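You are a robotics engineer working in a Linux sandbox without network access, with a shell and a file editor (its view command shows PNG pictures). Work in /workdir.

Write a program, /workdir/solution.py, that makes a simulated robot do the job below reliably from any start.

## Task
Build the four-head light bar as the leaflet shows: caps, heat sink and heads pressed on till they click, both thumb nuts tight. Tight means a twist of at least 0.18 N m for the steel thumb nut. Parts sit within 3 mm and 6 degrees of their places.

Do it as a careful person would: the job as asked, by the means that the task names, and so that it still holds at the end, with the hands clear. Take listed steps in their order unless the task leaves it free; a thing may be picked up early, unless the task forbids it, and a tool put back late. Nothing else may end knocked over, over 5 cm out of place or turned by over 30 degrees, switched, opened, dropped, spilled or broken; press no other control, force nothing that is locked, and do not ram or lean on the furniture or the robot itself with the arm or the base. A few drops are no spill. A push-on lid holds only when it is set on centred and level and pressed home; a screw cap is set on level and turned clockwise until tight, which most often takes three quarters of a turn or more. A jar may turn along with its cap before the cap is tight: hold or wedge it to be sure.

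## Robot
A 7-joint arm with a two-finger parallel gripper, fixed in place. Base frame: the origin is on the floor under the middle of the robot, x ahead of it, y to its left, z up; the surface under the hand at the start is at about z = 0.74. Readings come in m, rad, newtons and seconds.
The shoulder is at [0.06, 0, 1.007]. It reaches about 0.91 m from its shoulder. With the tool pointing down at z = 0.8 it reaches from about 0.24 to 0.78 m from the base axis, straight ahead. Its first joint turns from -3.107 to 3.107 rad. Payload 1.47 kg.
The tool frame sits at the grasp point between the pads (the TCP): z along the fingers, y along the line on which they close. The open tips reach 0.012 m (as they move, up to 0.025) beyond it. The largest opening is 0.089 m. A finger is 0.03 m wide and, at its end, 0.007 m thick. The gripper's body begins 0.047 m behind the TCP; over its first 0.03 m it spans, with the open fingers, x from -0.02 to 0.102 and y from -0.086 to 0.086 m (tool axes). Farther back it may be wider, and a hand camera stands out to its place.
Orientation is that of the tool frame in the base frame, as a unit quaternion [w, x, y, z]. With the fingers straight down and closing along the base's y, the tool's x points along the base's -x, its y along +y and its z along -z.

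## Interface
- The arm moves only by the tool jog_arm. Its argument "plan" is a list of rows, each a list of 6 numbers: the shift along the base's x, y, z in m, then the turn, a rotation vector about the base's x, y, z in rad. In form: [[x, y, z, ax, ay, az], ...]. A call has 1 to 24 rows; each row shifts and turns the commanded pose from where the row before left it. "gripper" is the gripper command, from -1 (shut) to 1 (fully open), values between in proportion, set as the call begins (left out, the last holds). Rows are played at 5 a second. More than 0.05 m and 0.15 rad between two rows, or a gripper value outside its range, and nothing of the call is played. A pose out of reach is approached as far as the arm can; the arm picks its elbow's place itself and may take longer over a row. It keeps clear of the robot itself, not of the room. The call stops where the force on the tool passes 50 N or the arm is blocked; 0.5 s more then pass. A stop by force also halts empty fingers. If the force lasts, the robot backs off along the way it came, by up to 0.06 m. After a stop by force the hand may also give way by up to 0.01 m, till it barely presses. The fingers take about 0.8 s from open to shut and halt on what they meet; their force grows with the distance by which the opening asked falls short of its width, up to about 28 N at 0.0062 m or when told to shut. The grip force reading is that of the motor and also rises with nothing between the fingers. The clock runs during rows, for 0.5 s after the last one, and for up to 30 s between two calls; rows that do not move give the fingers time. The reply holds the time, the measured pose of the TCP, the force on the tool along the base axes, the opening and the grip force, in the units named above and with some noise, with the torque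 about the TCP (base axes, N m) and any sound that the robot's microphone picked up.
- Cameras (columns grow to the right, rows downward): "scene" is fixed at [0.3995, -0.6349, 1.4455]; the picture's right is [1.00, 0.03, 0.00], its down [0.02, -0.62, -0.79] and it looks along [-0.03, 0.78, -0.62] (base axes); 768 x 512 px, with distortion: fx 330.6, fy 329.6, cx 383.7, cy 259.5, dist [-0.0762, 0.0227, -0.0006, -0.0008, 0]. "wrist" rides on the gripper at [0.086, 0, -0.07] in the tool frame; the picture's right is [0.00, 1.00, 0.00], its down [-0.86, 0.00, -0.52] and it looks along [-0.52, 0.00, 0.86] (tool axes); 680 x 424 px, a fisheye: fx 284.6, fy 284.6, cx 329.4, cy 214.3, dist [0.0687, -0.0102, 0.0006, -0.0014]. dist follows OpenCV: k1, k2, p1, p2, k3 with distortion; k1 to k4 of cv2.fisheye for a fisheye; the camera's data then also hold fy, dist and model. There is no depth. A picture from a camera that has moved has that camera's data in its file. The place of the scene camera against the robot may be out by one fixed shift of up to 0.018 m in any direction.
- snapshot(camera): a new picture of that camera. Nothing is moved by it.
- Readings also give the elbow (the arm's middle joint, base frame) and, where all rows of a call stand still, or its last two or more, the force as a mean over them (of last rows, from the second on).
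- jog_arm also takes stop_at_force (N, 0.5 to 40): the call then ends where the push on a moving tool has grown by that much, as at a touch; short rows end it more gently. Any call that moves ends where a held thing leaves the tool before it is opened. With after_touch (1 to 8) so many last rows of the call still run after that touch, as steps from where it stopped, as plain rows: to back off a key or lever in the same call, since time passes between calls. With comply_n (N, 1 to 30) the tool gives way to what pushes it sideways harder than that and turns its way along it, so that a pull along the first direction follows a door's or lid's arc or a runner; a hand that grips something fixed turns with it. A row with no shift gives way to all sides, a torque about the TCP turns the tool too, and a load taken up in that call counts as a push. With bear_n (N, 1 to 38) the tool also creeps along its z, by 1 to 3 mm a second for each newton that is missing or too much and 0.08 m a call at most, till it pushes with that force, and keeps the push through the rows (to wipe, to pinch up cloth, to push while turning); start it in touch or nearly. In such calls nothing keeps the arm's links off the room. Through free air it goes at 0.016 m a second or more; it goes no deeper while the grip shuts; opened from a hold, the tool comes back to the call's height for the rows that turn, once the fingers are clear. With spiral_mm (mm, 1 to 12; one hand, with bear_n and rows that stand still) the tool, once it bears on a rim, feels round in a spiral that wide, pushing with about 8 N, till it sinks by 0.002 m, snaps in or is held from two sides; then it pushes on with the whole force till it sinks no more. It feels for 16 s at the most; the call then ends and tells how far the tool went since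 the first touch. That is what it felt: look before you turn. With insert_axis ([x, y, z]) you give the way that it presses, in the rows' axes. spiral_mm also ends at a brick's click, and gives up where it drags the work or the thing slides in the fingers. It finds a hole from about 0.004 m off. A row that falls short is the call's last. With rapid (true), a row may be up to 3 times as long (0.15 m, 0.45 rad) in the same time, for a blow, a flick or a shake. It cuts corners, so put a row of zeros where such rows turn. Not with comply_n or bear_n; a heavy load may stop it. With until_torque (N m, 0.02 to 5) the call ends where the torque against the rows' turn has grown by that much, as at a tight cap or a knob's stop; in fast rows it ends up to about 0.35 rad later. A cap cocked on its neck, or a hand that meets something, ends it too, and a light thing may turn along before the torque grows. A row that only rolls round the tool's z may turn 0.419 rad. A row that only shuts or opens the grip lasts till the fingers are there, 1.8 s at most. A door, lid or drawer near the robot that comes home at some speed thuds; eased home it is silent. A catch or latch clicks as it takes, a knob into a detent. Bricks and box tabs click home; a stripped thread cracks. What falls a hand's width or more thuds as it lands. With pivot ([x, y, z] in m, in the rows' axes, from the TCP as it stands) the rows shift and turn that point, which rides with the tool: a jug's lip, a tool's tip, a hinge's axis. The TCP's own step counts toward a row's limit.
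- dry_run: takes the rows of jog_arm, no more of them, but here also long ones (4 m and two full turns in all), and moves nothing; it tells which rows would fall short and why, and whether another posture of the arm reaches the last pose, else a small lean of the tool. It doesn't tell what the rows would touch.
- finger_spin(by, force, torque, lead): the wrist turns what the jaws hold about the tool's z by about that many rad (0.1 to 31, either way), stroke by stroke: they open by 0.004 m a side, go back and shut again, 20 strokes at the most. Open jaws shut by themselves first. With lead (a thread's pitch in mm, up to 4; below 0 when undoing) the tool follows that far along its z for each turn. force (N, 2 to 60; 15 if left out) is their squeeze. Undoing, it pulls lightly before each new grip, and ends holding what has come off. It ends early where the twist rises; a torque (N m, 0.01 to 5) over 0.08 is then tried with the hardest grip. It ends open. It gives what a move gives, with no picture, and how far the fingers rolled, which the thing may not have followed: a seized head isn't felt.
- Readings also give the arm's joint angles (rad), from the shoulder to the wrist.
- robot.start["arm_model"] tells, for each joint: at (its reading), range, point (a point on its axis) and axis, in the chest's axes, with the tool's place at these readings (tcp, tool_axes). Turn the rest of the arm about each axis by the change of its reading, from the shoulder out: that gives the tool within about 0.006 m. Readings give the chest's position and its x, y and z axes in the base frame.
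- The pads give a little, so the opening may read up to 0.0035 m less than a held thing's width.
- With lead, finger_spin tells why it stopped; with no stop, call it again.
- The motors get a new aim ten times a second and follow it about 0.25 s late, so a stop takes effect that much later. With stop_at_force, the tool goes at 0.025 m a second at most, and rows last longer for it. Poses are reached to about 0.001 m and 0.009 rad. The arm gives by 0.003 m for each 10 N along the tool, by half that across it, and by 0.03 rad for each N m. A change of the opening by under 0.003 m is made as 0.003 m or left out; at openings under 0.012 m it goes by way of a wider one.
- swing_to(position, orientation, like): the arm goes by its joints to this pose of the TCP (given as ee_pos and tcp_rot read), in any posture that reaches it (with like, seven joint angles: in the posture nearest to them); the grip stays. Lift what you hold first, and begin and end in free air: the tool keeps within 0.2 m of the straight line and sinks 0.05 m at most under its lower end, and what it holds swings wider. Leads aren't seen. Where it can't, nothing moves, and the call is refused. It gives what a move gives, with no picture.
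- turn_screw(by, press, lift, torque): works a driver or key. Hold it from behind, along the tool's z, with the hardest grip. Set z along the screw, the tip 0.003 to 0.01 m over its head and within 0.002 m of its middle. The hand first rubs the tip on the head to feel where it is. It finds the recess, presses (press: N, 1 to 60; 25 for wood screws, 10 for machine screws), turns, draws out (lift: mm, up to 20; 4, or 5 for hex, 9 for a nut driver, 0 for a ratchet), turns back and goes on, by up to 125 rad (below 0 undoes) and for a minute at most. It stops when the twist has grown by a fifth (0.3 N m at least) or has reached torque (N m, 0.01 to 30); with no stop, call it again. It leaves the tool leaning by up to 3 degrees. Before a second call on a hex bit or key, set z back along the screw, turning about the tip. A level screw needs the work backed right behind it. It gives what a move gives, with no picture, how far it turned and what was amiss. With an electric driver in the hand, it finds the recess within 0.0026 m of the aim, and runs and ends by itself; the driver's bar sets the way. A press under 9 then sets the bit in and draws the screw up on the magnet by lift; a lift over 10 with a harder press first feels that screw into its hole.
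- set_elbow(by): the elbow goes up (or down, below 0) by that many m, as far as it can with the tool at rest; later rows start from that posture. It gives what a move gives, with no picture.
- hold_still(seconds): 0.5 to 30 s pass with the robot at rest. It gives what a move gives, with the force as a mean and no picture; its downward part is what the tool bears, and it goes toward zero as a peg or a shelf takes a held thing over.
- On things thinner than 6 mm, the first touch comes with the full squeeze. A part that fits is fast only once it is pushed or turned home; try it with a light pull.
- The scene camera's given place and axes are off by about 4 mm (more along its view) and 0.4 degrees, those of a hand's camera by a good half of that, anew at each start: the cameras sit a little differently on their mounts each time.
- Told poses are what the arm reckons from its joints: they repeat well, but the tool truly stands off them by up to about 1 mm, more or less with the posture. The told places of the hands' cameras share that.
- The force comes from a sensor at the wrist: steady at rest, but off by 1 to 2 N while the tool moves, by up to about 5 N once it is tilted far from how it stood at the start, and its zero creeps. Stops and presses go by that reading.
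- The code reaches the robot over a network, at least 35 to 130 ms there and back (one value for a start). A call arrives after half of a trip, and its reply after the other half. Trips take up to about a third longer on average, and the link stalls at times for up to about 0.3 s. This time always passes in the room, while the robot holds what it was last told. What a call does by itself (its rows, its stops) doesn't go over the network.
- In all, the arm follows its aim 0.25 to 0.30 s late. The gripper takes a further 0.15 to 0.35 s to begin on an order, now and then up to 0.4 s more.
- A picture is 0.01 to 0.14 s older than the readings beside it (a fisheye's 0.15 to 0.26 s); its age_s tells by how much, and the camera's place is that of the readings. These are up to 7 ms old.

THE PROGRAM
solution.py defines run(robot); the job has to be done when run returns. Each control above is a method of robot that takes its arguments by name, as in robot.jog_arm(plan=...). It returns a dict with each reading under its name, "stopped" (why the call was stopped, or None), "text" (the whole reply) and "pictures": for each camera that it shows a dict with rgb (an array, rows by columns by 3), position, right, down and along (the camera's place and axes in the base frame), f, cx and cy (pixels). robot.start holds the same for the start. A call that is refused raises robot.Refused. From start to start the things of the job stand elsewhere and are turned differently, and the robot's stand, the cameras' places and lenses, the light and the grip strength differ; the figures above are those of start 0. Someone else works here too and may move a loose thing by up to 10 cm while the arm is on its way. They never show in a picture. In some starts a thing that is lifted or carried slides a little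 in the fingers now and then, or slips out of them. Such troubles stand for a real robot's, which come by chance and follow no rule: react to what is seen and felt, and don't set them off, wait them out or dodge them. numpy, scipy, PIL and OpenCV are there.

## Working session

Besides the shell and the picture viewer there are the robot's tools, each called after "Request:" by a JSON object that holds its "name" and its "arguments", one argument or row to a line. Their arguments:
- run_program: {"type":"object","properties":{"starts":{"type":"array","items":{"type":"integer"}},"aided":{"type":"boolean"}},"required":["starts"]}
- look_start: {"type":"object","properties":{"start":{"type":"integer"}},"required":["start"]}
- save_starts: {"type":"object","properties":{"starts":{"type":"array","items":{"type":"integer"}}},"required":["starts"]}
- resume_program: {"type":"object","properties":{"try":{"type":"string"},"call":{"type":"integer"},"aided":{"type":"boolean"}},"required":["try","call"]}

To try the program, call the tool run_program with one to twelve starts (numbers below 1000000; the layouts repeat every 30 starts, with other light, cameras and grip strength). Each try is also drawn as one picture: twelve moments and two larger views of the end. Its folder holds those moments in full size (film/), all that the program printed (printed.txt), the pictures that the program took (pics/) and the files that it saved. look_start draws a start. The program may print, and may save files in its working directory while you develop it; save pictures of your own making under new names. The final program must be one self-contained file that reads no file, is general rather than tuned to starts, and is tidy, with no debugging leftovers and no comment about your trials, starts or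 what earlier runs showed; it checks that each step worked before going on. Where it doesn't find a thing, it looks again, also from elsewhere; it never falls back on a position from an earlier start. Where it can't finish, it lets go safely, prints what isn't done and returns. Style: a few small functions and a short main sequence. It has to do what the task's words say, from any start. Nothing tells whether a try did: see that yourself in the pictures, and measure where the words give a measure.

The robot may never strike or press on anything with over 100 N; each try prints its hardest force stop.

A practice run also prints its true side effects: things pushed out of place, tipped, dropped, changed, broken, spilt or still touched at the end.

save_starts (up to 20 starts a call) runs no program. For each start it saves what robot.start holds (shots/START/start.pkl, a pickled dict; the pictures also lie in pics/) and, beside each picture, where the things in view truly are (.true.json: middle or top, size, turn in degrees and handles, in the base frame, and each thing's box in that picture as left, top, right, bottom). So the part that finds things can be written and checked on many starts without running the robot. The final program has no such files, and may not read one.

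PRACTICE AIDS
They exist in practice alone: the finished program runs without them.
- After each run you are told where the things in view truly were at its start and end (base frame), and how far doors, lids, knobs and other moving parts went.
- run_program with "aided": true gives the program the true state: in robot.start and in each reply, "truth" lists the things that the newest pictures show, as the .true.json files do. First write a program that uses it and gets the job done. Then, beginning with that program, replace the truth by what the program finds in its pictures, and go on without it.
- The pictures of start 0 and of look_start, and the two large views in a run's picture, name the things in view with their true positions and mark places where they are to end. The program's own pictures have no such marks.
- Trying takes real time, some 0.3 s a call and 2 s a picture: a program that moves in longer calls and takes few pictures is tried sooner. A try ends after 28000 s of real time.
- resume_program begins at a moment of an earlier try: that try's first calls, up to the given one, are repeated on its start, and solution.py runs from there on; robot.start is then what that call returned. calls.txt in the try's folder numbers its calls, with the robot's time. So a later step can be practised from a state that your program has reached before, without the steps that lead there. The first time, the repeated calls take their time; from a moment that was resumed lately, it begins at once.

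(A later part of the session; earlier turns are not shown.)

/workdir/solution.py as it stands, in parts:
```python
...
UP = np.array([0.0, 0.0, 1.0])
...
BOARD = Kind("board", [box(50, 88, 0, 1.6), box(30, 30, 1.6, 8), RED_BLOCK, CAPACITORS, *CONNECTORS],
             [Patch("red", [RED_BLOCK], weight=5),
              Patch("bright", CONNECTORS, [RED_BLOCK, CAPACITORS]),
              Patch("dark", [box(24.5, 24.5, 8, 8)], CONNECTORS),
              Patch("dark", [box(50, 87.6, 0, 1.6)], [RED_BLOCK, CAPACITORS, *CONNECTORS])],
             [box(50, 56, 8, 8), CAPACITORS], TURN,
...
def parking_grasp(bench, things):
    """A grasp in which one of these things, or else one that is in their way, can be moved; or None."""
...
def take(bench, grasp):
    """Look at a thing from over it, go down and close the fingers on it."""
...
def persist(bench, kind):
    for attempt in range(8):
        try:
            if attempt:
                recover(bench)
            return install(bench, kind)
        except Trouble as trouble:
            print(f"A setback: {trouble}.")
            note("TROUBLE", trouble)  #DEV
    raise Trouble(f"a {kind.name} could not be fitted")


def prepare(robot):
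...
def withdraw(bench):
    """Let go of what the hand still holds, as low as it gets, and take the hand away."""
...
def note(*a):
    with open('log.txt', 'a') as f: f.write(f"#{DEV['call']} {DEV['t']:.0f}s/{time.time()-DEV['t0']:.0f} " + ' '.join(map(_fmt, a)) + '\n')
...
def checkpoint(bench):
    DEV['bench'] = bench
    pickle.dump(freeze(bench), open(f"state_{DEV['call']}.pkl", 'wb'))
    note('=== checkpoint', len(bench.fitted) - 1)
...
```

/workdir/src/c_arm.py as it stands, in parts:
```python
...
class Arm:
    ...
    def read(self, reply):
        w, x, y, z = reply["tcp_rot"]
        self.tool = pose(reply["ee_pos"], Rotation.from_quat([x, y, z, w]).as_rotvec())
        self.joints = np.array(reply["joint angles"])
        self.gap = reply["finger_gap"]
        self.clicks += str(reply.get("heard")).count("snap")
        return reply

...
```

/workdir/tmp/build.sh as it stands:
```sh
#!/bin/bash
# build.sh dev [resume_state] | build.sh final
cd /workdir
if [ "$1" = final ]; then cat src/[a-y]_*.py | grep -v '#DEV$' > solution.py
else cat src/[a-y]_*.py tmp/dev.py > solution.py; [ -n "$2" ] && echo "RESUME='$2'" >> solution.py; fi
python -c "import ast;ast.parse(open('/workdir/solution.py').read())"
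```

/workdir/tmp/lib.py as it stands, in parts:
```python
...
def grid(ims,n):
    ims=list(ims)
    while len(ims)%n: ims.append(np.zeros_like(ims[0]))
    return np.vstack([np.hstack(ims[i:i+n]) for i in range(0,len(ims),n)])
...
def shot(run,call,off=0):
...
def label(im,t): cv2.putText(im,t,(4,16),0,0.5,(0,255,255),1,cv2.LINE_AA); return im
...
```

```bash
cd /workdir; export OMP_NUM_THREADS=1 OPENBLAS_NUM_THREADS=1; grep -E "^#(1[0-9][0-9]|2[0-9][0-9]) " runs/022_start188/log.txt | grep -vE "short|stock" | cut -c1-200 | head -20; grep -E "^#(52[4-9]|53[0-9]|5[45][0-9]) " runs/022_start183/log.txt | cut -c1-150 | head; grep -E "^#(40[5-9]|4[1-9][0-9]) " runs/022_start180/log.txt | grep -vE "short|stock" | cut -c1-200 | head -14
cat > tmp/t1.py <<'EOF'
exec(open('/workdir/tmp/lib.py').read())
ims=[]
for run,c in (('022_start183',533),('022_start183',538),('022_start180',414),('022_start180',420),('022_start188',186),('022_start188',192)):
    v=shot(run,c); im=(255*(v.rgb[100:424,130:530,::-1]/255.)**0.6).astype(np.uint8).copy(); ims.append(label(cv2.resize(im,None,fx=1.1,fy=1.1),f"{run} {v.s['call']}"))
cv2.imwrite('tmp/l.png',grid(ims,3))
EOF
python tmp/t1.py
```

```text
#102 190s/481 examine head [81.0, -166.0, 10.0] [(0.97, [81.0, -167.0, 23.0], 1, True), (1.02, [81.0, -167.0, 25.0], 0, False)] 
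#102 190s/481 === checkpoint 0
#102 190s/481 take sleeve [-1.02, -150.01, 0.0, 0.0, 0.0] w 15 play 7 lean 0 skew 0 cost 0.0125 rest [0.0, 0.0, 0.04]
#105 203s/494 hover [0.15, 0.1, -0.0] -3.6e-14 0.981
#110 212s/502 close [-0.19, -0.52, -0.0] -4.71e-14 0.815
#111 213s/504 gripped 14.9 [0.2, 0.13, 0.13]
#112 215s/506   > jog_arm stopped in row 6: the held thing left the tool {}
#112 215s/506 slip [-38.95, -112.0, 50.3, 0.02, 0.0]
#112 215s/506 TROUBLE the sleeve slipped out
#182 322s/692 examine sleeve [-11.0, -140.0, 10.0] [(0.99, [-10.0, -140.0, 14.0], 1, True), (1.04, [-10.0, -141.0, 14.0], 0, False)] 
#182 322s/693 take sleeve [-10.36, -140.53, 0.0, -0.0, 0.0] w 15 play 7 lean 0 skew 0 cost 0.0114 rest [0.0, 0.0, 0.04]
#185 338s/705 hover [-0.34, -0.14, -0.0] -2.66e-15 0.979
#192 348s/716 close [0.0, 0.0, 0.0] 0 0
#192 348s/716 TROUBLE the sleeve is no longer where it was
#262 447s/905 examine sleeve [-10.0, -141.0, 10.0] [(-0.05, [-71.0, -158.0, 10.0], 24, True)] 
#286 480s/983 suspects sleeve [(0.88, [-79.0, -159.0, 8.0]), (0.46, [225.0, 33.0, 95.0]), (0.38, [171.0, 41.0, 48.0]), (0.38, [180.0, 20.0, 101.0])]
#295 518s/1035 examine sleeve [-79.0, -159.0, 10.0] [(0.98, [-78.0, -160.0, 7.0], 89, True)] 
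#295 518s/1039 take sleeve* [-91.33, -164.03, 6.81, -1.25, 1.55] w 15 play 8 lean 0 skew 0 cost 3.9 rest [1.8, 1.3, 0.02]
#524 1247s/2585   > jog_arm  {'heard': 'snap'}
#524 1247s/2585 proud head -0.892 clicks 1
#524 1247s/2585 === checkpoint 18
#524 1247s/2585 take head [334.91, -2.54, 0.0, 0.84, 0.0] w 50 play 7 lean 0 skew 0 cost 0.0481 rest [0.0, 0.0, 0.04]
#528 1251s/2595 hover [-0.29, 0.03, 0.0] -0.00364 0.92
#533 1261s/2607 close [-1.34, 0.4, -0.0] 0.00562 0.594
#534 1263s/2609 gripped 50 [0.08, 0.15, -0.05]
#538 1274s/2632 slide 19.8 0.168
#539 1275s/2637 sunk [-0.35, -0.54, 128.6, 1.56, 0.0]
#541 1276s/2643 slide 17.6 0.149
#405 684s/1246 refound [471.4, 41.15, 0.0, 0.0, 0.0]
#405 684s/1246 take cap [471.4, 41.15, 0.0, 0.0, 0.0] w 14 play 7 lean 0 skew 0 cost 0.000702 rest [0.0, 0.0, 0.03]
#408 687s/1253 hover [-0.25, 0.02, -0.0] -9.77e-15 0.867
#415 697s/1266 close [-0.07, 0.02, -0.0] -1.78e-15 0.792
#416 699s/1267 gripped 14 [-0.11, -0.51, -0.16]
#421 712s/1292 slide 9 0
#423 716s/1303 sunk [-0.1, 0.58, 72.7, 0.52, 0.0]
#424 718s/1317 pushed [-0.2, 0.5, 72.6, 0.52, 0.01]
#429 727s/1335 proud cap -5.14 clicks 0
#429 727s/1335 TROUBLE the cap isn't home
#499 810s/1513 examine cap [-104.0, 37.0, 89.0] [(0.77, [-112.0, 11.0, 77.0], 5, True), (0.3, [-104.0, 37.0, 82.0], 0, True)] 
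#499 810s/1526 take cap* [-111.83, 11.16, 70.11, 0.62, 0.09] w 14 play 8 lean 0 skew 0 cost 2.34 rest [0.02, 0.0, 0.03]
```

View /workdir/tmp/l.png

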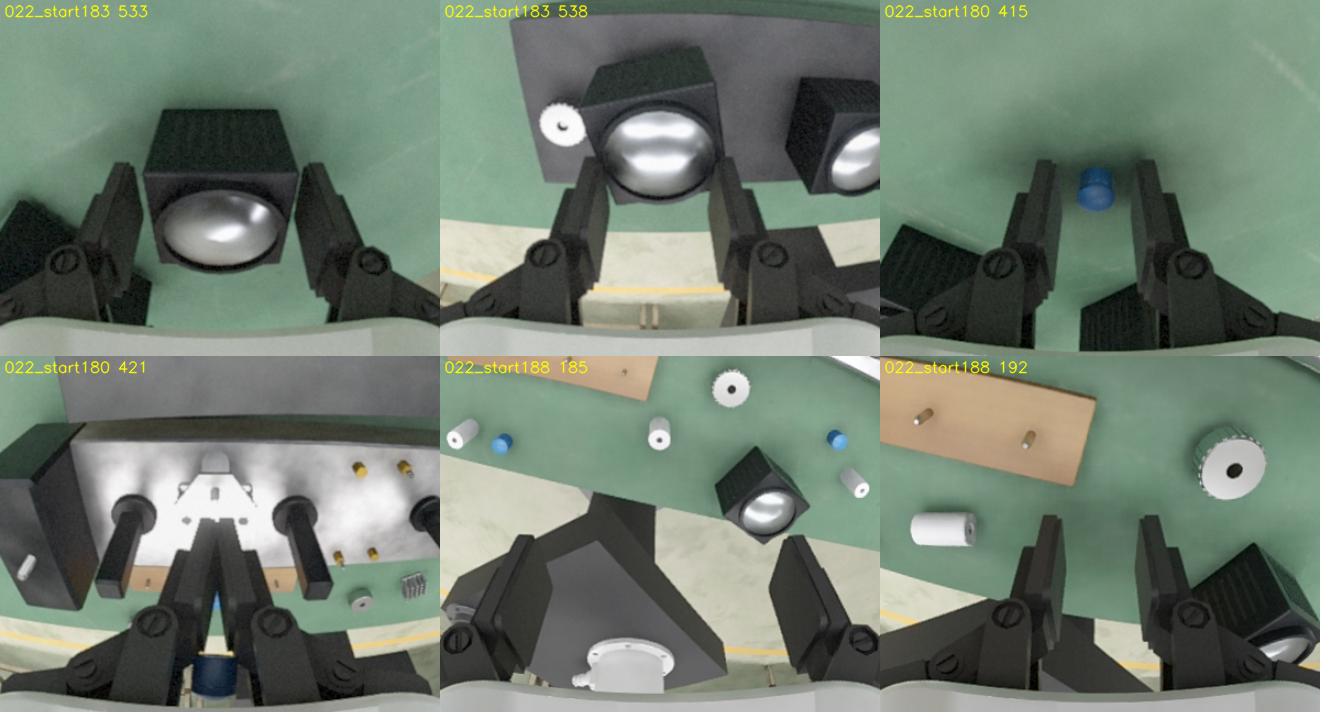

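```bash
cd /workdir; cat > tmp/exp_drag.py <<'EOF'

def _run(robot):
    bench = prepare(robot); checkpoint(bench)
    board = [t for t in bench.loose if t.kind is BOARD]
    grips, BOARD.other_grips = BOARD.other_grips, BOARD.other_grips[1:]
    try:
        grasp = parking_grasp(bench, board)
        take(bench, grasp); (put_down if grasp.grip.width else drag)(bench)
    except Trouble as t: note('TROUBLE', t)
    BOARD.other_grips = grips
    try: persist(bench, BOARD)
    except Trouble as t: note('GAVE UP', t)
    withdraw(bench)
EOF
bash tmp/build.sh dev; sed -i 's/for attempt in range(8):/for attempt in range(3):/' solution.py; cat tmp/exp_drag.py >> solution.py
```

```text
(no output)
```

Request:
{"name": "run_program", "arguments": {
  "starts": [210,212,213,214,215,220,221,225,233,238],
  "aided": false
}}

```text
start 210: the program crashed; ended at 52 s after 39 calls; force stops 0; side effects: none; picture: runs/023_start210/film.png
truly, at the start (base frame, m): white spacer sleeve middle [0.453, 0.365, 0.754], turned -22.0 degrees; white spacer sleeve middle [0.469, 0.145, 0.754], turned -35.0 degrees; white spacer sleeve middle [0.422, 0.47, 0.754], turned 117.0 degrees; white spacer sleeve middle [0.814, 0.139, 0.754], turned -67.0 degrees; tilt motor middle [0.576, 0.446, 0.757], turned 176.0 degrees; tilt motor middle [0.641, 0.555, 0.757], turned 179.0 degrees; small control board middle [0.761, 0.474, 0.746], turned 61.0 degrees; long bar cover middle [0.717, 0.099, 0.776], turned 92.0 degrees; blue stud cap middle [0.436, 0.238, 0.747], turned 74.0 degrees; blue stud cap middle [0.811, 0.097, 0.747], turned -97.0 degrees; blue stud cap middle [0.675, -0.259, 0.747], turned -125.0 degrees; blue stud cap middle [0.71, -0.292, 0.747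], turned 16.0 degrees; heat sink middle [0.459, 0.037, 0.749], turned -69.0 degrees; steel thumb nut middle [0.407, 0.334, 0.747], turned 26.0 degrees; steel thumb nut middle [0.444, 0.097, 0.747], turned 61.0 degrees; pixel head middle [0.779, -0.194, 0.765], turned 143.0 degrees
truly, at the end (base frame, m): white spacer sleeve middle [0.453, 0.365, 0.754], turned -22.0 degrees; white spacer sleeve middle [0.469, 0.145, 0.754], turned -35.0 degrees; white spacer sleeve middle [0.422, 0.47, 0.754], turned 117.0 degrees; white spacer sleeve middle [0.814, 0.139, 0.754], turned -67.0 degrees; tilt motor middle [0.576, 0.446, 0.757], turned 176.0 degrees; tilt motor middle [0.641, 0.555, 0.757], turned 179.0 degrees; small control board middle [0.761, 0.474, 0.746], turned 61.0 degrees; long bar cover middle [0.717, 0.099, 0.776], turned 92.0 degrees; blue stud cap middle [0.436, 0.238, 0.747], turned 74.0 degrees; blue stud cap middle [0.811, 0.097, 0.747], turned -97.0 degrees; blue stud cap middle [0.675, -0.259, 0.747], turned -125.0 degrees; blue stud cap middle [0.71, -0.292, 0.747], turned 16.0 degrees; heat sink middle [0.459, 0.037, 0.749], turned -69.0 degrees; steel thumb nut middle [0.407, 0.334, 0.747], turned 26.0 degrees; steel thumb nut middle [0.444, 0.097, 0.747], turned 61.0 degrees; pixel head middle [0.779, -0.194, 0.765], turned 143.0 degrees
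Traceback (most recent call last):
  File "solution.py", line 1960, in run
    try: _run(Spy(robot))
         ~~~~^^^^^^^^^^^^
  File "solution.py", line 1971, in _run
    take(bench, grasp); (put_down if grasp.grip.width else drag)(bench)
    ~~~~^^^^^^^^^^^^^^
  File "solution.py", line 1652, in take
    arm, thing, grip = bench.arm, grasp.thing, grasp.grip
                                  ^^^^^^^^^^^
AttributeError: 'NoneType' object has no attribute 'thing'

start 212: the program ran to its end; ended at 510 s after 284 calls; force stops 0; side effects: none; picture: runs/023_start212/film.png
truly, at the start (base frame, m): white spacer sleeve middle [0.449, 0.103, 0.754], turned 58.0 degrees; white spacer sleeve middle [0.426, 0.151, 0.747], turned -175.0 degrees; white spacer sleeve middle [0.401, 0.083, 0.754], turned -100.0 degrees; white spacer sleeve middle [0.405, 0.401, 0.754], turned 64.0 degrees; tilt motor middle [0.415, 0.491, 0.757], turned -137.0 degrees; tilt motor middle [0.492, 0.608, 0.757], turned -123.0 degrees; small control board middle [0.646, 0.635, 0.746], turned 147.0 degrees; long bar cover middle [0.68, 0.253, 0.776], turned -95.0 degrees; blue stud cap middle [0.439, -0.047, 0.747], turned 96.0 degrees; blue stud cap middle [0.527, -0.208, 0.747], turned 115.0 degrees; blue stud cap middle [0.634, -0.129, 0.747], turned 77.0 degrees; blue stud cap middle [0.412, 0.119, 0.747], turned 139.0 degrees; heat sink middle [0.349, 0.377, 0.749], turned -49.0 degrees; steel thumb nut middle [0.38, 0.012, 0.747], turned 46.0 degrees; steel thumb nut middle [0.43, -0.187, 0.747], turned -58.0 degrees; pixel head middle [0.419, -0.111, 0.765], turned 119.0 degrees
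truly, at the end (base frame, m): white spacer sleeve middle [0.449, 0.103, 0.754], turned 58.0 degrees; white spacer sleeve middle [0.549, -0.146, 0.754], turned -116.0 degrees; white spacer sleeve middle [0.401, 0.083, 0.754], turned -100.0 degrees; white spacer sleeve middle [0.405, 0.401, 0.754], turned 64.0 degrees; tilt motor middle [0.415, 0.491, 0.757], turned -137.0 degrees; tilt motor middle [0.492, 0.608, 0.757], turned -123.0 degrees; small control board middle [0.532, 0.149, 0.794], turned -89.0 degrees; long bar cover middle [0.68, 0.253, 0.776], turned -95.0 degrees; blue stud cap middle [0.439, -0.047, 0.747], turned 96.0 degrees; blue stud cap middle [0.527, -0.208, 0.747], turned 115.0 degrees; blue stud cap middle [0.634, -0.129, 0.747], turned 77.0 degrees; blue stud cap middle [0.412, 0.119, 0.747], turned 139.0 degrees; heat sink middle [0.349, 0.377, 0.749], turned -49.0 degrees; steel thumb nut middle [0.38, 0.012, 0.747], turned 46.0 degrees; steel thumb nut middle [0.43, -0.187, 0.747], turned -58.0 degrees; pixel head middle [0.419, -0.111, 0.765], turned 119.0 degrees
A setback: no board is to be seen.

start 213: the program crashed; ended at 47 s after 39 calls; force stops 0; side effects: none; picture: runs/023_start213/film.png
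truly, at the start (base frame, m): white spacer sleeve middle [0.494, 0.566, 0.754], turned 124.0 degrees; white spacer sleeve middle [0.421, 0.533, 0.754], turned 141.0 degrees; white spacer sleeve middle [0.414, 0.2, 0.754], turned -58.0 degrees; white spacer sleeve middle [0.433, -0.041, 0.754], turned 110.0 degrees; tilt motor middle [0.578, 0.537, 0.757], turned 0.0 degrees; tilt motor middle [0.442, 0.441, 0.757], turned -158.0 degrees; small control board middle [0.716, 0.502, 0.746], turned 159.0 degrees; long bar cover middle [0.747, 0.177, 0.776], turned -89.0 degrees; blue stud cap middle [0.434, 0.314, 0.747], turned 27.0 degrees; blue stud cap middle [0.506, -0.105, 0.747], turned -24.0 degrees; blue stud cap middle [0.489, 0.145, 0.747], turned 3.0 degrees; blue stud cap middle [0.794, -0.104, 0.747], turned -158.0 degrees; heat sink middle [0.438, 0.116, 0.749], turned 1.0 degrees; steel thumb nut middle [0.392, 0.361, 0.747], turned 124.0 degrees; steel thumb nut middle [0.487, 0.025, 0.747], turned 42.0 degrees; pixel head middle [0.582, -0.134, 0.765], turned -42.0 degrees
truly, at the end (base frame, m): white spacer sleeve middle [0.494, 0.566, 0.754], turned 124.0 degrees; white spacer sleeve middle [0.421, 0.533, 0.754], turned 141.0 degrees; white spacer sleeve middle [0.414, 0.2, 0.754], turned -58.0 degrees; white spacer sleeve middle [0.433, -0.041, 0.754], turned 110.0 degrees; tilt motor middle [0.578, 0.537, 0.757], turned 0.0 degrees; tilt motor middle [0.442, 0.441, 0.757], turned -158.0 degrees; small control board middle [0.716, 0.502, 0.746], turned 159.0 degrees; long bar cover middle [0.747, 0.177, 0.776], turned -89.0 degrees; blue stud cap middle [0.434, 0.314, 0.747], turned 27.0 degrees; blue stud cap middle [0.506, -0.105, 0.747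], turned -24.0 degrees; blue stud cap middle [0.489, 0.145, 0.747], turned 3.0 degrees; blue stud cap middle [0.794, -0.104, 0.747], turned -158.0 degrees; heat sink middle [0.438, 0.116, 0.749], turned 1.0 degrees; steel thumb nut middle [0.392, 0.361, 0.747], turned 124.0 degrees; steel thumb nut middle [0.487, 0.025, 0.747], turned 42.0 degrees; pixel head middle [0.582, -0.134, 0.765], turned -42.0 degrees
Traceback (most recent call last):
  File "solution.py", line 1960, in run
    try: _run(Spy(robot))
         ~~~~^^^^^^^^^^^^
  File "solution.py", line 1971, in _run
    take(bench, grasp); (put_down if grasp.grip.width else drag)(bench)
    ~~~~^^^^^^^^^^^^^^
  File "solution.py", line 1652, in take
    arm, thing, grip = bench.arm, grasp.thing, grasp.grip
                                  ^^^^^^^^^^^
AttributeError: 'NoneType' object has no attribute 'thing'

start 214: the program ran to its end; ended at 258 s after 150 calls; force stops 0; side effects: none; picture: runs/023_start214/film.png
truly, at the start (base frame, m): white spacer sleeve middle [0.363, -0.054, 0.754], turned 153.0 degrees; white spacer sleeve middle [0.425, 0.339, 0.754], turned -160.0 degrees; white spacer sleeve middle [0.431, -0.186, 0.754], turned 110.0 degrees; white spacer sleeve middle [0.349, 0.104, 0.754], turned 173.0 degrees; tilt motor middle [0.52, 0.381, 0.757], turned -2.0 degrees; tilt motor middle [0.638, 0.455, 0.757], turned -92.0 degrees; small control board middle [0.841, 0.307, 0.746], turned -88.0 degrees; long bar cover middle [0.708, 0.02, 0.776], turned -93.0 degrees; blue stud cap middle [0.43, -0.228, 0.747], turned -172.0 degrees; blue stud cap middle [0.366, 0.249, 0.747], turned -96.0 degrees; blue stud cap middle [0.388, -0.142, 0.747], turned -111.0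 degrees; blue stud cap middle [0.381, 0.121, 0.747], turned 98.0 degrees; heat sink middle [0.421, 0.277, 0.749], turned -33.0 degrees; steel thumb nut middle [0.412, 0.044, 0.747], turned 171.0 degrees; steel thumb nut middle [0.391, -0.277, 0.747], turned -23.0 degrees; pixel head middle [0.634, -0.307, 0.765], turned 98.0 degrees
truly, at the end (base frame, m): white spacer sleeve middle [0.363, -0.054, 0.754], turned 153.0 degrees; white spacer sleeve middle [0.425, 0.339, 0.754], turned -160.0 degrees; white spacer sleeve middle [0.431, -0.186, 0.754], turned 110.0 degrees; white spacer sleeve middle [0.349, 0.104, 0.754], turned 173.0 degrees; tilt motor middle [0.52, 0.381, 0.757], turned -2.0 degrees; tilt motor middle [0.638, 0.455, 0.757], turned -92.0 degrees; small control board middle [0.535, 0.05, 0.794], turned -90.0 degrees; long bar cover middle [0.708, 0.02, 0.776], turned -93.0 degrees; blue stud cap middle [0.43, -0.228, 0.747], turned -172.0 degrees; blue stud cap middle [0.366, 0.249, 0.747], turned -96.0 degrees; blue stud cap middle [0.388, -0.142, 0.747], turned -111.0 degrees; blue stud cap middle [0.381, 0.121, 0.747], turned 98.0 degrees; heat sink middle [0.421, 0.277, 0.749], turned -33.0 degrees; steel thumb nut middle [0.412, 0.044, 0.747], turned 171.0 degrees; steel thumb nut middle [0.391, -0.277, 0.747], turned -23.0 degrees; pixel head middle [0.634, -0.307, 0.765], turned 98.0 degrees

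start 215: the program ran to its end; ended at 296 s after 191 calls; force stops 0; side effects: none; picture: runs/023_start215/film.png
truly, at the start (base frame, m): white spacer sleeve middle [0.481, 0.308, 0.754], turned 120.0 degrees; white spacer sleeve middle [0.48, 0.03, 0.754], turned 159.0 degrees; white spacer sleeve middle [0.446, -0.019, 0.754], turned 62.0 degrees; white spacer sleeve middle [0.555, -0.059, 0.754], turned -90.0 degrees; tilt motor middle [0.492, 0.428, 0.757], turned 40.0 degrees; tilt motor middle [0.74, 0.502, 0.757], turned -66.0 degrees; small control board middle [0.64, 0.45, 0.746], turned -152.0 degrees; long bar cover middle [0.806, 0.084, 0.776], turned -93.0 degrees; blue stud cap middle [0.61, 0.369, 0.747], turned 175.0 degrees; blue stud cap middle [0.507, -0.036, 0.747], turned 159.0 degrees; blue stud cap middle [0.592, -0.177, 0.747], turned -111.0 degrees; blue stud cap middle [0.552, -0.121, 0.747], turned -147.0 degrees; heat sink middle [0.467, 0.132, 0.749], turned 0.0 degrees; steel thumb nut middle [0.533, 0.039, 0.747], turned -118.0 degrees; steel thumb nut middle [0.509, -0.088, 0.747], turned -173.0 degrees; pixel head middle [0.649, -0.224, 0.765], turned -11.0 degrees
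truly, at the end (base frame, m): white spacer sleeve middle [0.481, 0.308, 0.754], turned 120.0 degrees; white spacer sleeve middle [0.48, 0.03, 0.754], turned 159.0 degrees; white spacer sleeve middle [0.446, -0.019, 0.754], turned 62.0 degrees; white spacer sleeve middle [0.555, -0.059, 0.754], turned -90.0 degrees; tilt motor middle [0.492, 0.428, 0.757], turned 40.0 degrees; tilt motor middle [0.74, 0.502, 0.757], turned -66.0 degrees; small control board middle [0.591, 0.526, 0.746], turned -154.0 degrees; long bar cover middle [0.806, 0.084, 0.776], turned -93.0 degrees; blue stud cap middle [0.61, 0.369, 0.747], turned 175.0 degrees; blue stud cap middle [0.507, -0.036, 0.747], turned 159.0 degrees; blue stud cap middle [0.592, -0.177, 0.747], turned -111.0 degrees; blue stud cap middle [0.552, -0.121, 0.747], turned -147.0 degrees; heat sink middle [0.467, 0.132, 0.749], turned 0.0 degrees; steel thumb nut middle [0.533, 0.039, 0.747], turned -118.0 degrees; steel thumb nut middle [0.509, -0.088, 0.747], turned -173.0 degrees; pixel head middle [0.649, -0.224, 0.765], turned -11.0 degrees
A setback: the board is no longer where it was.
A setback: the board didn't stay where it was put.
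A setback: the board didn't stay where it was put.

start 220: the program crashed; ended at 44 s after 39 calls; force stops 0; side effects: none; picture: runs/023_start220/film.png
truly, at the start (base frame, m): white spacer sleeve middle [0.362, 0.165, 0.754], turned -61.0 degrees; white spacer sleeve middle [0.355, 0.269, 0.754], turned -13.0 degrees; white spacer sleeve middle [0.396, 0.375, 0.754], turned -83.0 degrees; white spacer sleeve middle [0.355, 0.303, 0.754], turned -29.0 degrees; tilt motor middle [0.444, 0.506, 0.757], turned -175.0 degrees; tilt motor middle [0.454, 0.605, 0.757], turned -155.0 degrees; small control board middle [0.615, 0.587, 0.746], turned 163.0 degrees; long bar cover middle [0.708, 0.206, 0.776], turned -90.0 degrees; blue stud cap middle [0.446, 0.191, 0.747], turned 15.0 degrees; blue stud cap middle [0.445, 0.008, 0.747], turned -138.0 degrees; blue stud cap middle [0.387, 0.088, 0.747], turned -27.0 degrees; blue stud cap middle [0.439, -0.235, 0.747], turned -77.0 degrees; heat sink middle [0.533, -0.116, 0.749], turned 67.0 degrees; steel thumb nut middle [0.43, 0.065, 0.747], turned 121.0 degrees; steel thumb nut middle [0.406, 0.146, 0.747], turned 169.0 degrees; pixel head middle [0.657, -0.308, 0.765], turned 58.0 degrees
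truly, at the end (base frame, m): white spacer sleeve middle [0.362, 0.165, 0.754], turned -61.0 degrees; white spacer sleeve middle [0.355, 0.269, 0.754], turned -13.0 degrees; white spacer sleeve middle [0.396, 0.375, 0.754], turned -83.0 degrees; white spacer sleeve middle [0.355, 0.303, 0.754], turned -29.0 degrees; tilt motor middle [0.444, 0.506, 0.757], turned -175.0 degrees; tilt motor middle [0.454, 0.605, 0.757], turned -155.0 degrees; small control board middle [0.615, 0.587, 0.746], turned 163.0 degrees; long bar cover middle [0.708, 0.206, 0.776], turned -90.0 degrees; blue stud cap middle [0.446, 0.191, 0.747], turned 15.0 degrees; blue stud cap middle [0.445, 0.008, 0.747], turned -138.0 degrees; blue stud cap middle [0.387, 0.088, 0.747], turned -27.0 degrees; blue stud cap middle [0.439, -0.235, 0.747], turned -77.0 degrees; heat sink middle [0.533, -0.116, 0.749], turned 67.0 degrees; steel thumb nut middle [0.43, 0.065, 0.747], turned 121.0 degrees; steel thumb nut middle [0.406, 0.146, 0.747], turned 169.0 degrees; pixel head middle [0.657, -0.308, 0.765], turned 58.0 degrees
Traceback (most recent call last):
  File "solution.py", line 1960, in run
    try: _run(Spy(robot))
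         ~~~~^^^^^^^^^^^^
  File "solution.py", line 1971, in _run
    take(bench, grasp); (put_down if grasp.grip.width else drag)(bench)
    ~~~~^^^^^^^^^^^^^^
  File "solution.py", line 1652, in take
    arm, thing, grip = bench.arm, grasp.thing, grasp.grip
                                  ^^^^^^^^^^^
AttributeError: 'NoneType' object has no attribute 'thing'

start 221: the program crashed; ended at 46 s after 39 calls; force stops 0; side effects: none; picture: runs/023_start221/film.png
truly, at the start (base frame, m): white spacer sleeve middle [0.428, 0.121, 0.754], turned -115.0 degrees; white spacer sleeve middle [0.467, 0.178, 0.754], turned -134.0 degrees; white spacer sleeve middle [0.822, 0.375, 0.754], turned 176.0 degrees; white spacer sleeve middle [0.41, 0.36, 0.754], turned 35.0 degrees; tilt motor middle [0.456, 0.564, 0.757], turned 36.0 degrees; tilt motor middle [0.548, 0.602, 0.757], turned -90.0 degrees; small control board middle [0.635, 0.544, 0.746], turned -160.0 degrees; long bar cover middle [0.717, 0.234, 0.776], turned -89.0 degrees; blue stud cap middle [0.471, 0.081, 0.747], turned -136.0 degrees; blue stud cap middle [0.473, 0.129, 0.747], turned -42.0 degrees; blue stud cap middle [0.51, 0.202, 0.747], turned -110.0 degrees; blue stud cap middle [0.529, -0.064, 0.747], turned 129.0 degrees; heat sink middle [0.406, 0.43, 0.749], turned -176.0 degrees; steel thumb nut middle [0.473, 0.021, 0.747], turned 98.0 degrees; steel thumb nut middle [0.431, 0.225, 0.747], turned 5.0 degrees; pixel head middle [0.647, -0.216, 0.765], turned 147.0 degrees
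truly, at the end (base frame, m): white spacer sleeve middle [0.428, 0.121, 0.754], turned -115.0 degrees; white spacer sleeve middle [0.467, 0.178, 0.754], turned -134.0 degrees; white spacer sleeve middle [0.822, 0.375, 0.754], turned 176.0 degrees; white spacer sleeve middle [0.41, 0.36, 0.754], turned 35.0 degrees; tilt motor middle [0.456, 0.564, 0.757], turned 36.0 degrees; tilt motor middle [0.548, 0.602, 0.757], turned -90.0 degrees; small control board middle [0.635, 0.544, 0.746], turned -160.0 degrees; long bar cover middle [0.717, 0.234, 0.776], turned -89.0 degrees; blue stud cap middle [0.471, 0.081, 0.747], turned -136.0 degrees; blue stud cap middle [0.473, 0.129, 0.747], turned -42.0 degrees; blue stud cap middle [0.51, 0.202, 0.747], turned -110.0 degrees; heat sink middle [0.406, 0.43, 0.749], turned -176.0 degrees; steel thumb nut middle [0.473, 0.021, 0.747], turned 98.0 degrees; steel thumb nut middle [0.431, 0.225, 0.747], turned 5.0 degrees; pixel head middle [0.647, -0.216, 0.765], turned 147.0 degrees; pixel head middle [0.783, -0.215, 0.765], turned 169.0 degrees
Traceback (most recent call last):
  File "solution.py", line 1960, in run
    try: _run(Spy(robot))
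         ~~~~^^^^^^^^^^^^
  File "solution.py", line 1971, in _run
    take(bench, grasp); (put_down if grasp.grip.width else drag)(bench)
    ~~~~^^^^^^^^^^^^^^
  File "solution.py", line 1652, in take
    arm, thing, grip = bench.arm, grasp.thing, grasp.grip
                                  ^^^^^^^^^^^
AttributeError: 'NoneType' object has no attribute 'thing'

start 225: the program crashed; ended at 43 s after 39 calls; force stops 0; side effects: none; picture: runs/023_start225/film.png
truly, at the start (base frame, m): white spacer sleeve middle [0.418, 0.177, 0.754], turned 137.0 degrees; white spacer sleeve middle [0.497, 0.188, 0.754], turned 146.0 degrees; white spacer sleeve middle [0.402, 0.467, 0.754], turned -48.0 degrees; white spacer sleeve middle [0.405, 0.242, 0.754], turned -128.0 degrees; tilt motor middle [0.521, 0.504, 0.757], turned -174.0 degrees; tilt motor middle [0.587, 0.695, 0.757], turned 81.0 degrees; small control board middle [0.638, 0.542, 0.746], turned -6.0 degrees; long bar cover middle [0.719, 0.193, 0.776], turned -91.0 degrees; blue stud cap middle [0.465, 0.121, 0.747], turned -111.0 degrees; blue stud cap middle [0.505, 0.149, 0.747], turned 60.0 degrees; blue stud cap middle [0.495, -0.106, 0.747], turned -31.0 degrees; blue stud cap middle [0.446, 0.042, 0.747], turned -77.0 degrees; heat sink middle [0.426, 0.122, 0.749], turned 98.0 degrees; steel thumb nut middle [0.4, -0.049, 0.747], turned -13.0 degrees; steel thumb nut middle [0.467, 0.432, 0.747], turned -49.0 degrees; pixel head middle [0.788, -0.18, 0.765], turned -43.0 degrees
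truly, at the end (base frame, m): white spacer sleeve middle [0.418, 0.177, 0.754], turned 137.0 degrees; white spacer sleeve middle [0.402, 0.467, 0.754], turned -48.0 degrees; white spacer sleeve middle [0.405, 0.242, 0.754], turned -128.0 degrees; tilt motor middle [0.521, 0.504, 0.757], turned -174.0 degrees; tilt motor middle [0.587, 0.695, 0.757], turned 81.0 degrees; small control board middle [0.638, 0.542, 0.746], turned -6.0 degrees; long bar cover middle [0.719, 0.193, 0.776], turned -91.0 degrees; heat sink middle [0.426, 0.122, 0.749], turned 98.0 degrees; steel thumb nut middle [0.4, -0.049, 0.747], turned -13.0 degrees; steel thumb nut middle [0.467, 0.432, 0.747], turned -49.0 degrees; pixel head middle [0.788, -0.18, 0.765], turned -43.0 degrees; pixel head middle [0.478, -0.037, 0.765], turned 50.0 degrees; pixel head middle [0.516, -0.191, 0.765], turned -140.0 degrees; peg strip middle [0.48, 0.305, 0.748], turned -90.0 degrees; short bar chassis middle [0.585, 0.2, 0.793], turned -90.0 degrees; light bar leaflet middle [0.949, 0.28, 0.873], turned -77.0 degrees
Traceback (most recent call last):
  File "solution.py", line 1960, in run
    try: _run(Spy(robot))
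         ~~~~^^^^^^^^^^^^
  File "solution.py", line 1971, in _run
    take(bench, grasp); (put_down if grasp.grip.width else drag)(bench)
    ~~~~^^^^^^^^^^^^^^
  File "solution.py", line 1652, in take
    arm, thing, grip = bench.arm, grasp.thing, grasp.grip
                                  ^^^^^^^^^^^
AttributeError: 'NoneType' object has no attribute 'thing'

start 233: the program crashed; ended at 43 s after 39 calls; force stops 0; side effects: none; picture: runs/023_start233/film.png
truly, at the start (base frame, m): white spacer sleeve middle [0.762, 0.03, 0.754], turned -63.0 degrees; white spacer sleeve middle [0.372, -0.072, 0.754], turned -172.0 degrees; white spacer sleeve middle [0.436, -0.251, 0.754], turned -145.0 degrees; white spacer sleeve middle [0.447, -0.162, 0.754], turned -17.0 degrees; tilt motor middle [0.411, 0.375, 0.757], turned 131.0 degrees; tilt motor middle [0.587, 0.462, 0.757], turned -98.0 degrees; small control board middle [0.77, 0.439, 0.746], turned 139.0 degrees; long bar cover middle [0.668, 0.088, 0.776], turned -92.0 degrees; blue stud cap middle [0.431, -0.115, 0.747], turned 76.0 degrees; blue stud cap middle [0.368, -0.11, 0.747], turned -12.0 degrees; blue stud cap middle [0.359, -0.275, 0.747], turned 146.0 degrees; blue stud cap middle [0.388, -0.347, 0.747], turned 40.0 degrees; heat sink middle [0.385, -0.014, 0.749], turned 0.0 degrees; steel thumb nut middle [0.504, 0.361, 0.747], turned -164.0 degrees; steel thumb nut middle [0.375, 0.147, 0.747], turned -115.0 degrees; pixel head middle [0.367, -0.214, 0.765], turned -79.0 degrees
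truly, at the end (base frame, m): white spacer sleeve middle [0.762, 0.03, 0.754], turned -63.0 degrees; white spacer sleeve middle [0.372, -0.072, 0.754], turned -172.0 degrees; white spacer sleeve middle [0.436, -0.251, 0.754], turned -145.0 degrees; white spacer sleeve middle [0.447, -0.162, 0.754], turned -17.0 degrees; tilt motor middle [0.411, 0.375, 0.757], turned 131.0 degrees; tilt motor middle [0.587, 0.462, 0.757], turned -98.0 degrees; small control board middle [0.77, 0.439, 0.746], turned 139.0 degrees; long bar cover middle [0.668, 0.088, 0.776], turned -92.0 degrees; blue stud cap middle [0.431, -0.115, 0.747], turned 76.0 degrees; blue stud cap middle [0.368, -0.11, 0.747], turned -12.0 degrees; heat sink middle [0.385, -0.014, 0.749], turned 0.0 degrees; steel thumb nut middle [0.504, 0.361, 0.747], turned -164.0 degrees; steel thumb nut middle [0.375, 0.147, 0.747], turned -115.0 degrees; pixel head middle [0.367, -0.214, 0.765], turned -79.0 degrees; pixel head middle [0.737, -0.411, 0.765], turned -55.0 degrees; pixel head middle [0.695, -0.216, 0.765], turned 134.0 degrees
Traceback (most recent call last):
  File "solution.py", line 1960, in run
    try: _run(Spy(robot))
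         ~~~~^^^^^^^^^^^^
  File "solution.py", line 1971, in _run
    take(bench, grasp); (put_down if grasp.grip.width else drag)(bench)
    ~~~~^^^^^^^^^^^^^^
  File "solution.py", line 1652, in take
    arm, thing, grip = bench.arm, grasp.thing, grasp.grip
                                  ^^^^^^^^^^^
AttributeError: 'NoneType' object has no attribute 'thing'

start 238: the program crashed; ended at 40 s after 39 calls; force stops 0; side effects: none; picture: runs/023_start238/film.png
truly, at the start (base frame, m): white spacer sleeve middle [0.53, 0.134, 0.76], turned 107.0 degrees; white spacer sleeve middle [0.503, 0.232, 0.754], turned -175.0 degrees; white spacer sleeve middle [0.504, -0.037, 0.754], turned -16.0 degrees; white spacer sleeve middle [0.471, 0.052, 0.754], turned -2.0 degrees; tilt motor middle [0.608, 0.437, 0.757], turned 132.0 degrees; tilt motor middle [0.626, 0.313, 0.757], turned 65.0 degrees; small control board middle [0.765, 0.359, 0.746], turned -108.0 degrees; long bar cover middle [0.78, 0.023, 0.776], turned -94.0 degrees; blue stud cap middle [0.487, -0.078, 0.747], turned 29.0 degrees; blue stud cap middle [0.543, 0.259, 0.747], turned -118.0 degrees; blue stud cap middle [0.528, -0.124, 0.747], turned 90.0 degrees; blue stud cap middle [0.542, -0.026, 0.747], turned -126.0 degrees; heat sink middle [0.534, -0.08, 0.749], turned -3.0 degrees; steel thumb nut middle [0.441, 0.122, 0.747], turned 106.0 degrees; steel thumb nut middle [0.548, -0.238, 0.747], turned 32.0 degrees; pixel head middle [0.664, -0.298, 0.765], turned -10.0 degrees
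truly, at the end (base frame, m): white spacer sleeve middle [0.53, 0.134, 0.76], turned 107.0 degrees; white spacer sleeve middle [0.503, 0.232, 0.754], turned -175.0 degrees; white spacer sleeve middle [0.504, -0.037, 0.754], turned -16.0 degrees; white spacer sleeve middle [0.471, 0.052, 0.754], turned -2.0 degrees; tilt motor middle [0.608, 0.437, 0.757], turned 132.0 degrees; tilt motor middle [0.626, 0.313, 0.757], turned 65.0 degrees; small control board middle [0.765, 0.359, 0.746], turned -108.0 degrees; long bar cover middle [0.78, 0.023, 0.776], turned -94.0 degrees; blue stud cap middle [0.487, -0.078, 0.747], turned 29.0 degrees; blue stud cap middle [0.543, 0.259, 0.747], turned -118.0 degrees; blue stud cap middle [0.528, -0.124, 0.747], turned 90.0 degrees; blue stud cap middle [0.542, -0.026, 0.747], turned -126.0 degrees; heat sink middle [0.534, -0.08, 0.749], turned -3.0 degrees; steel thumb nut middle [0.441, 0.122, 0.747], turned 106.0 degrees; pixel head middle [0.664, -0.298, 0.765], turned -10.0 degrees; pixel head middle [0.575, -0.431, 0.765], turned -131.0 degrees
Traceback (most recent call last):
  File "solution.py", line 1960, in run
    try: _run(Spy(robot))
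         ~~~~^^^^^^^^^^^^
  File "solution.py", line 1971, in _run
    take(bench, grasp); (put_down if grasp.grip.width else drag)(bench)
    ~~~~^^^^^^^^^^^^^^
  File "solution.py", line 1652, in take
    arm, thing, grip = bench.arm, grasp.thing, grasp.grip
                                  ^^^^^^^^^^^
AttributeError: 'NoneType' object has no attribute 'thing'
```

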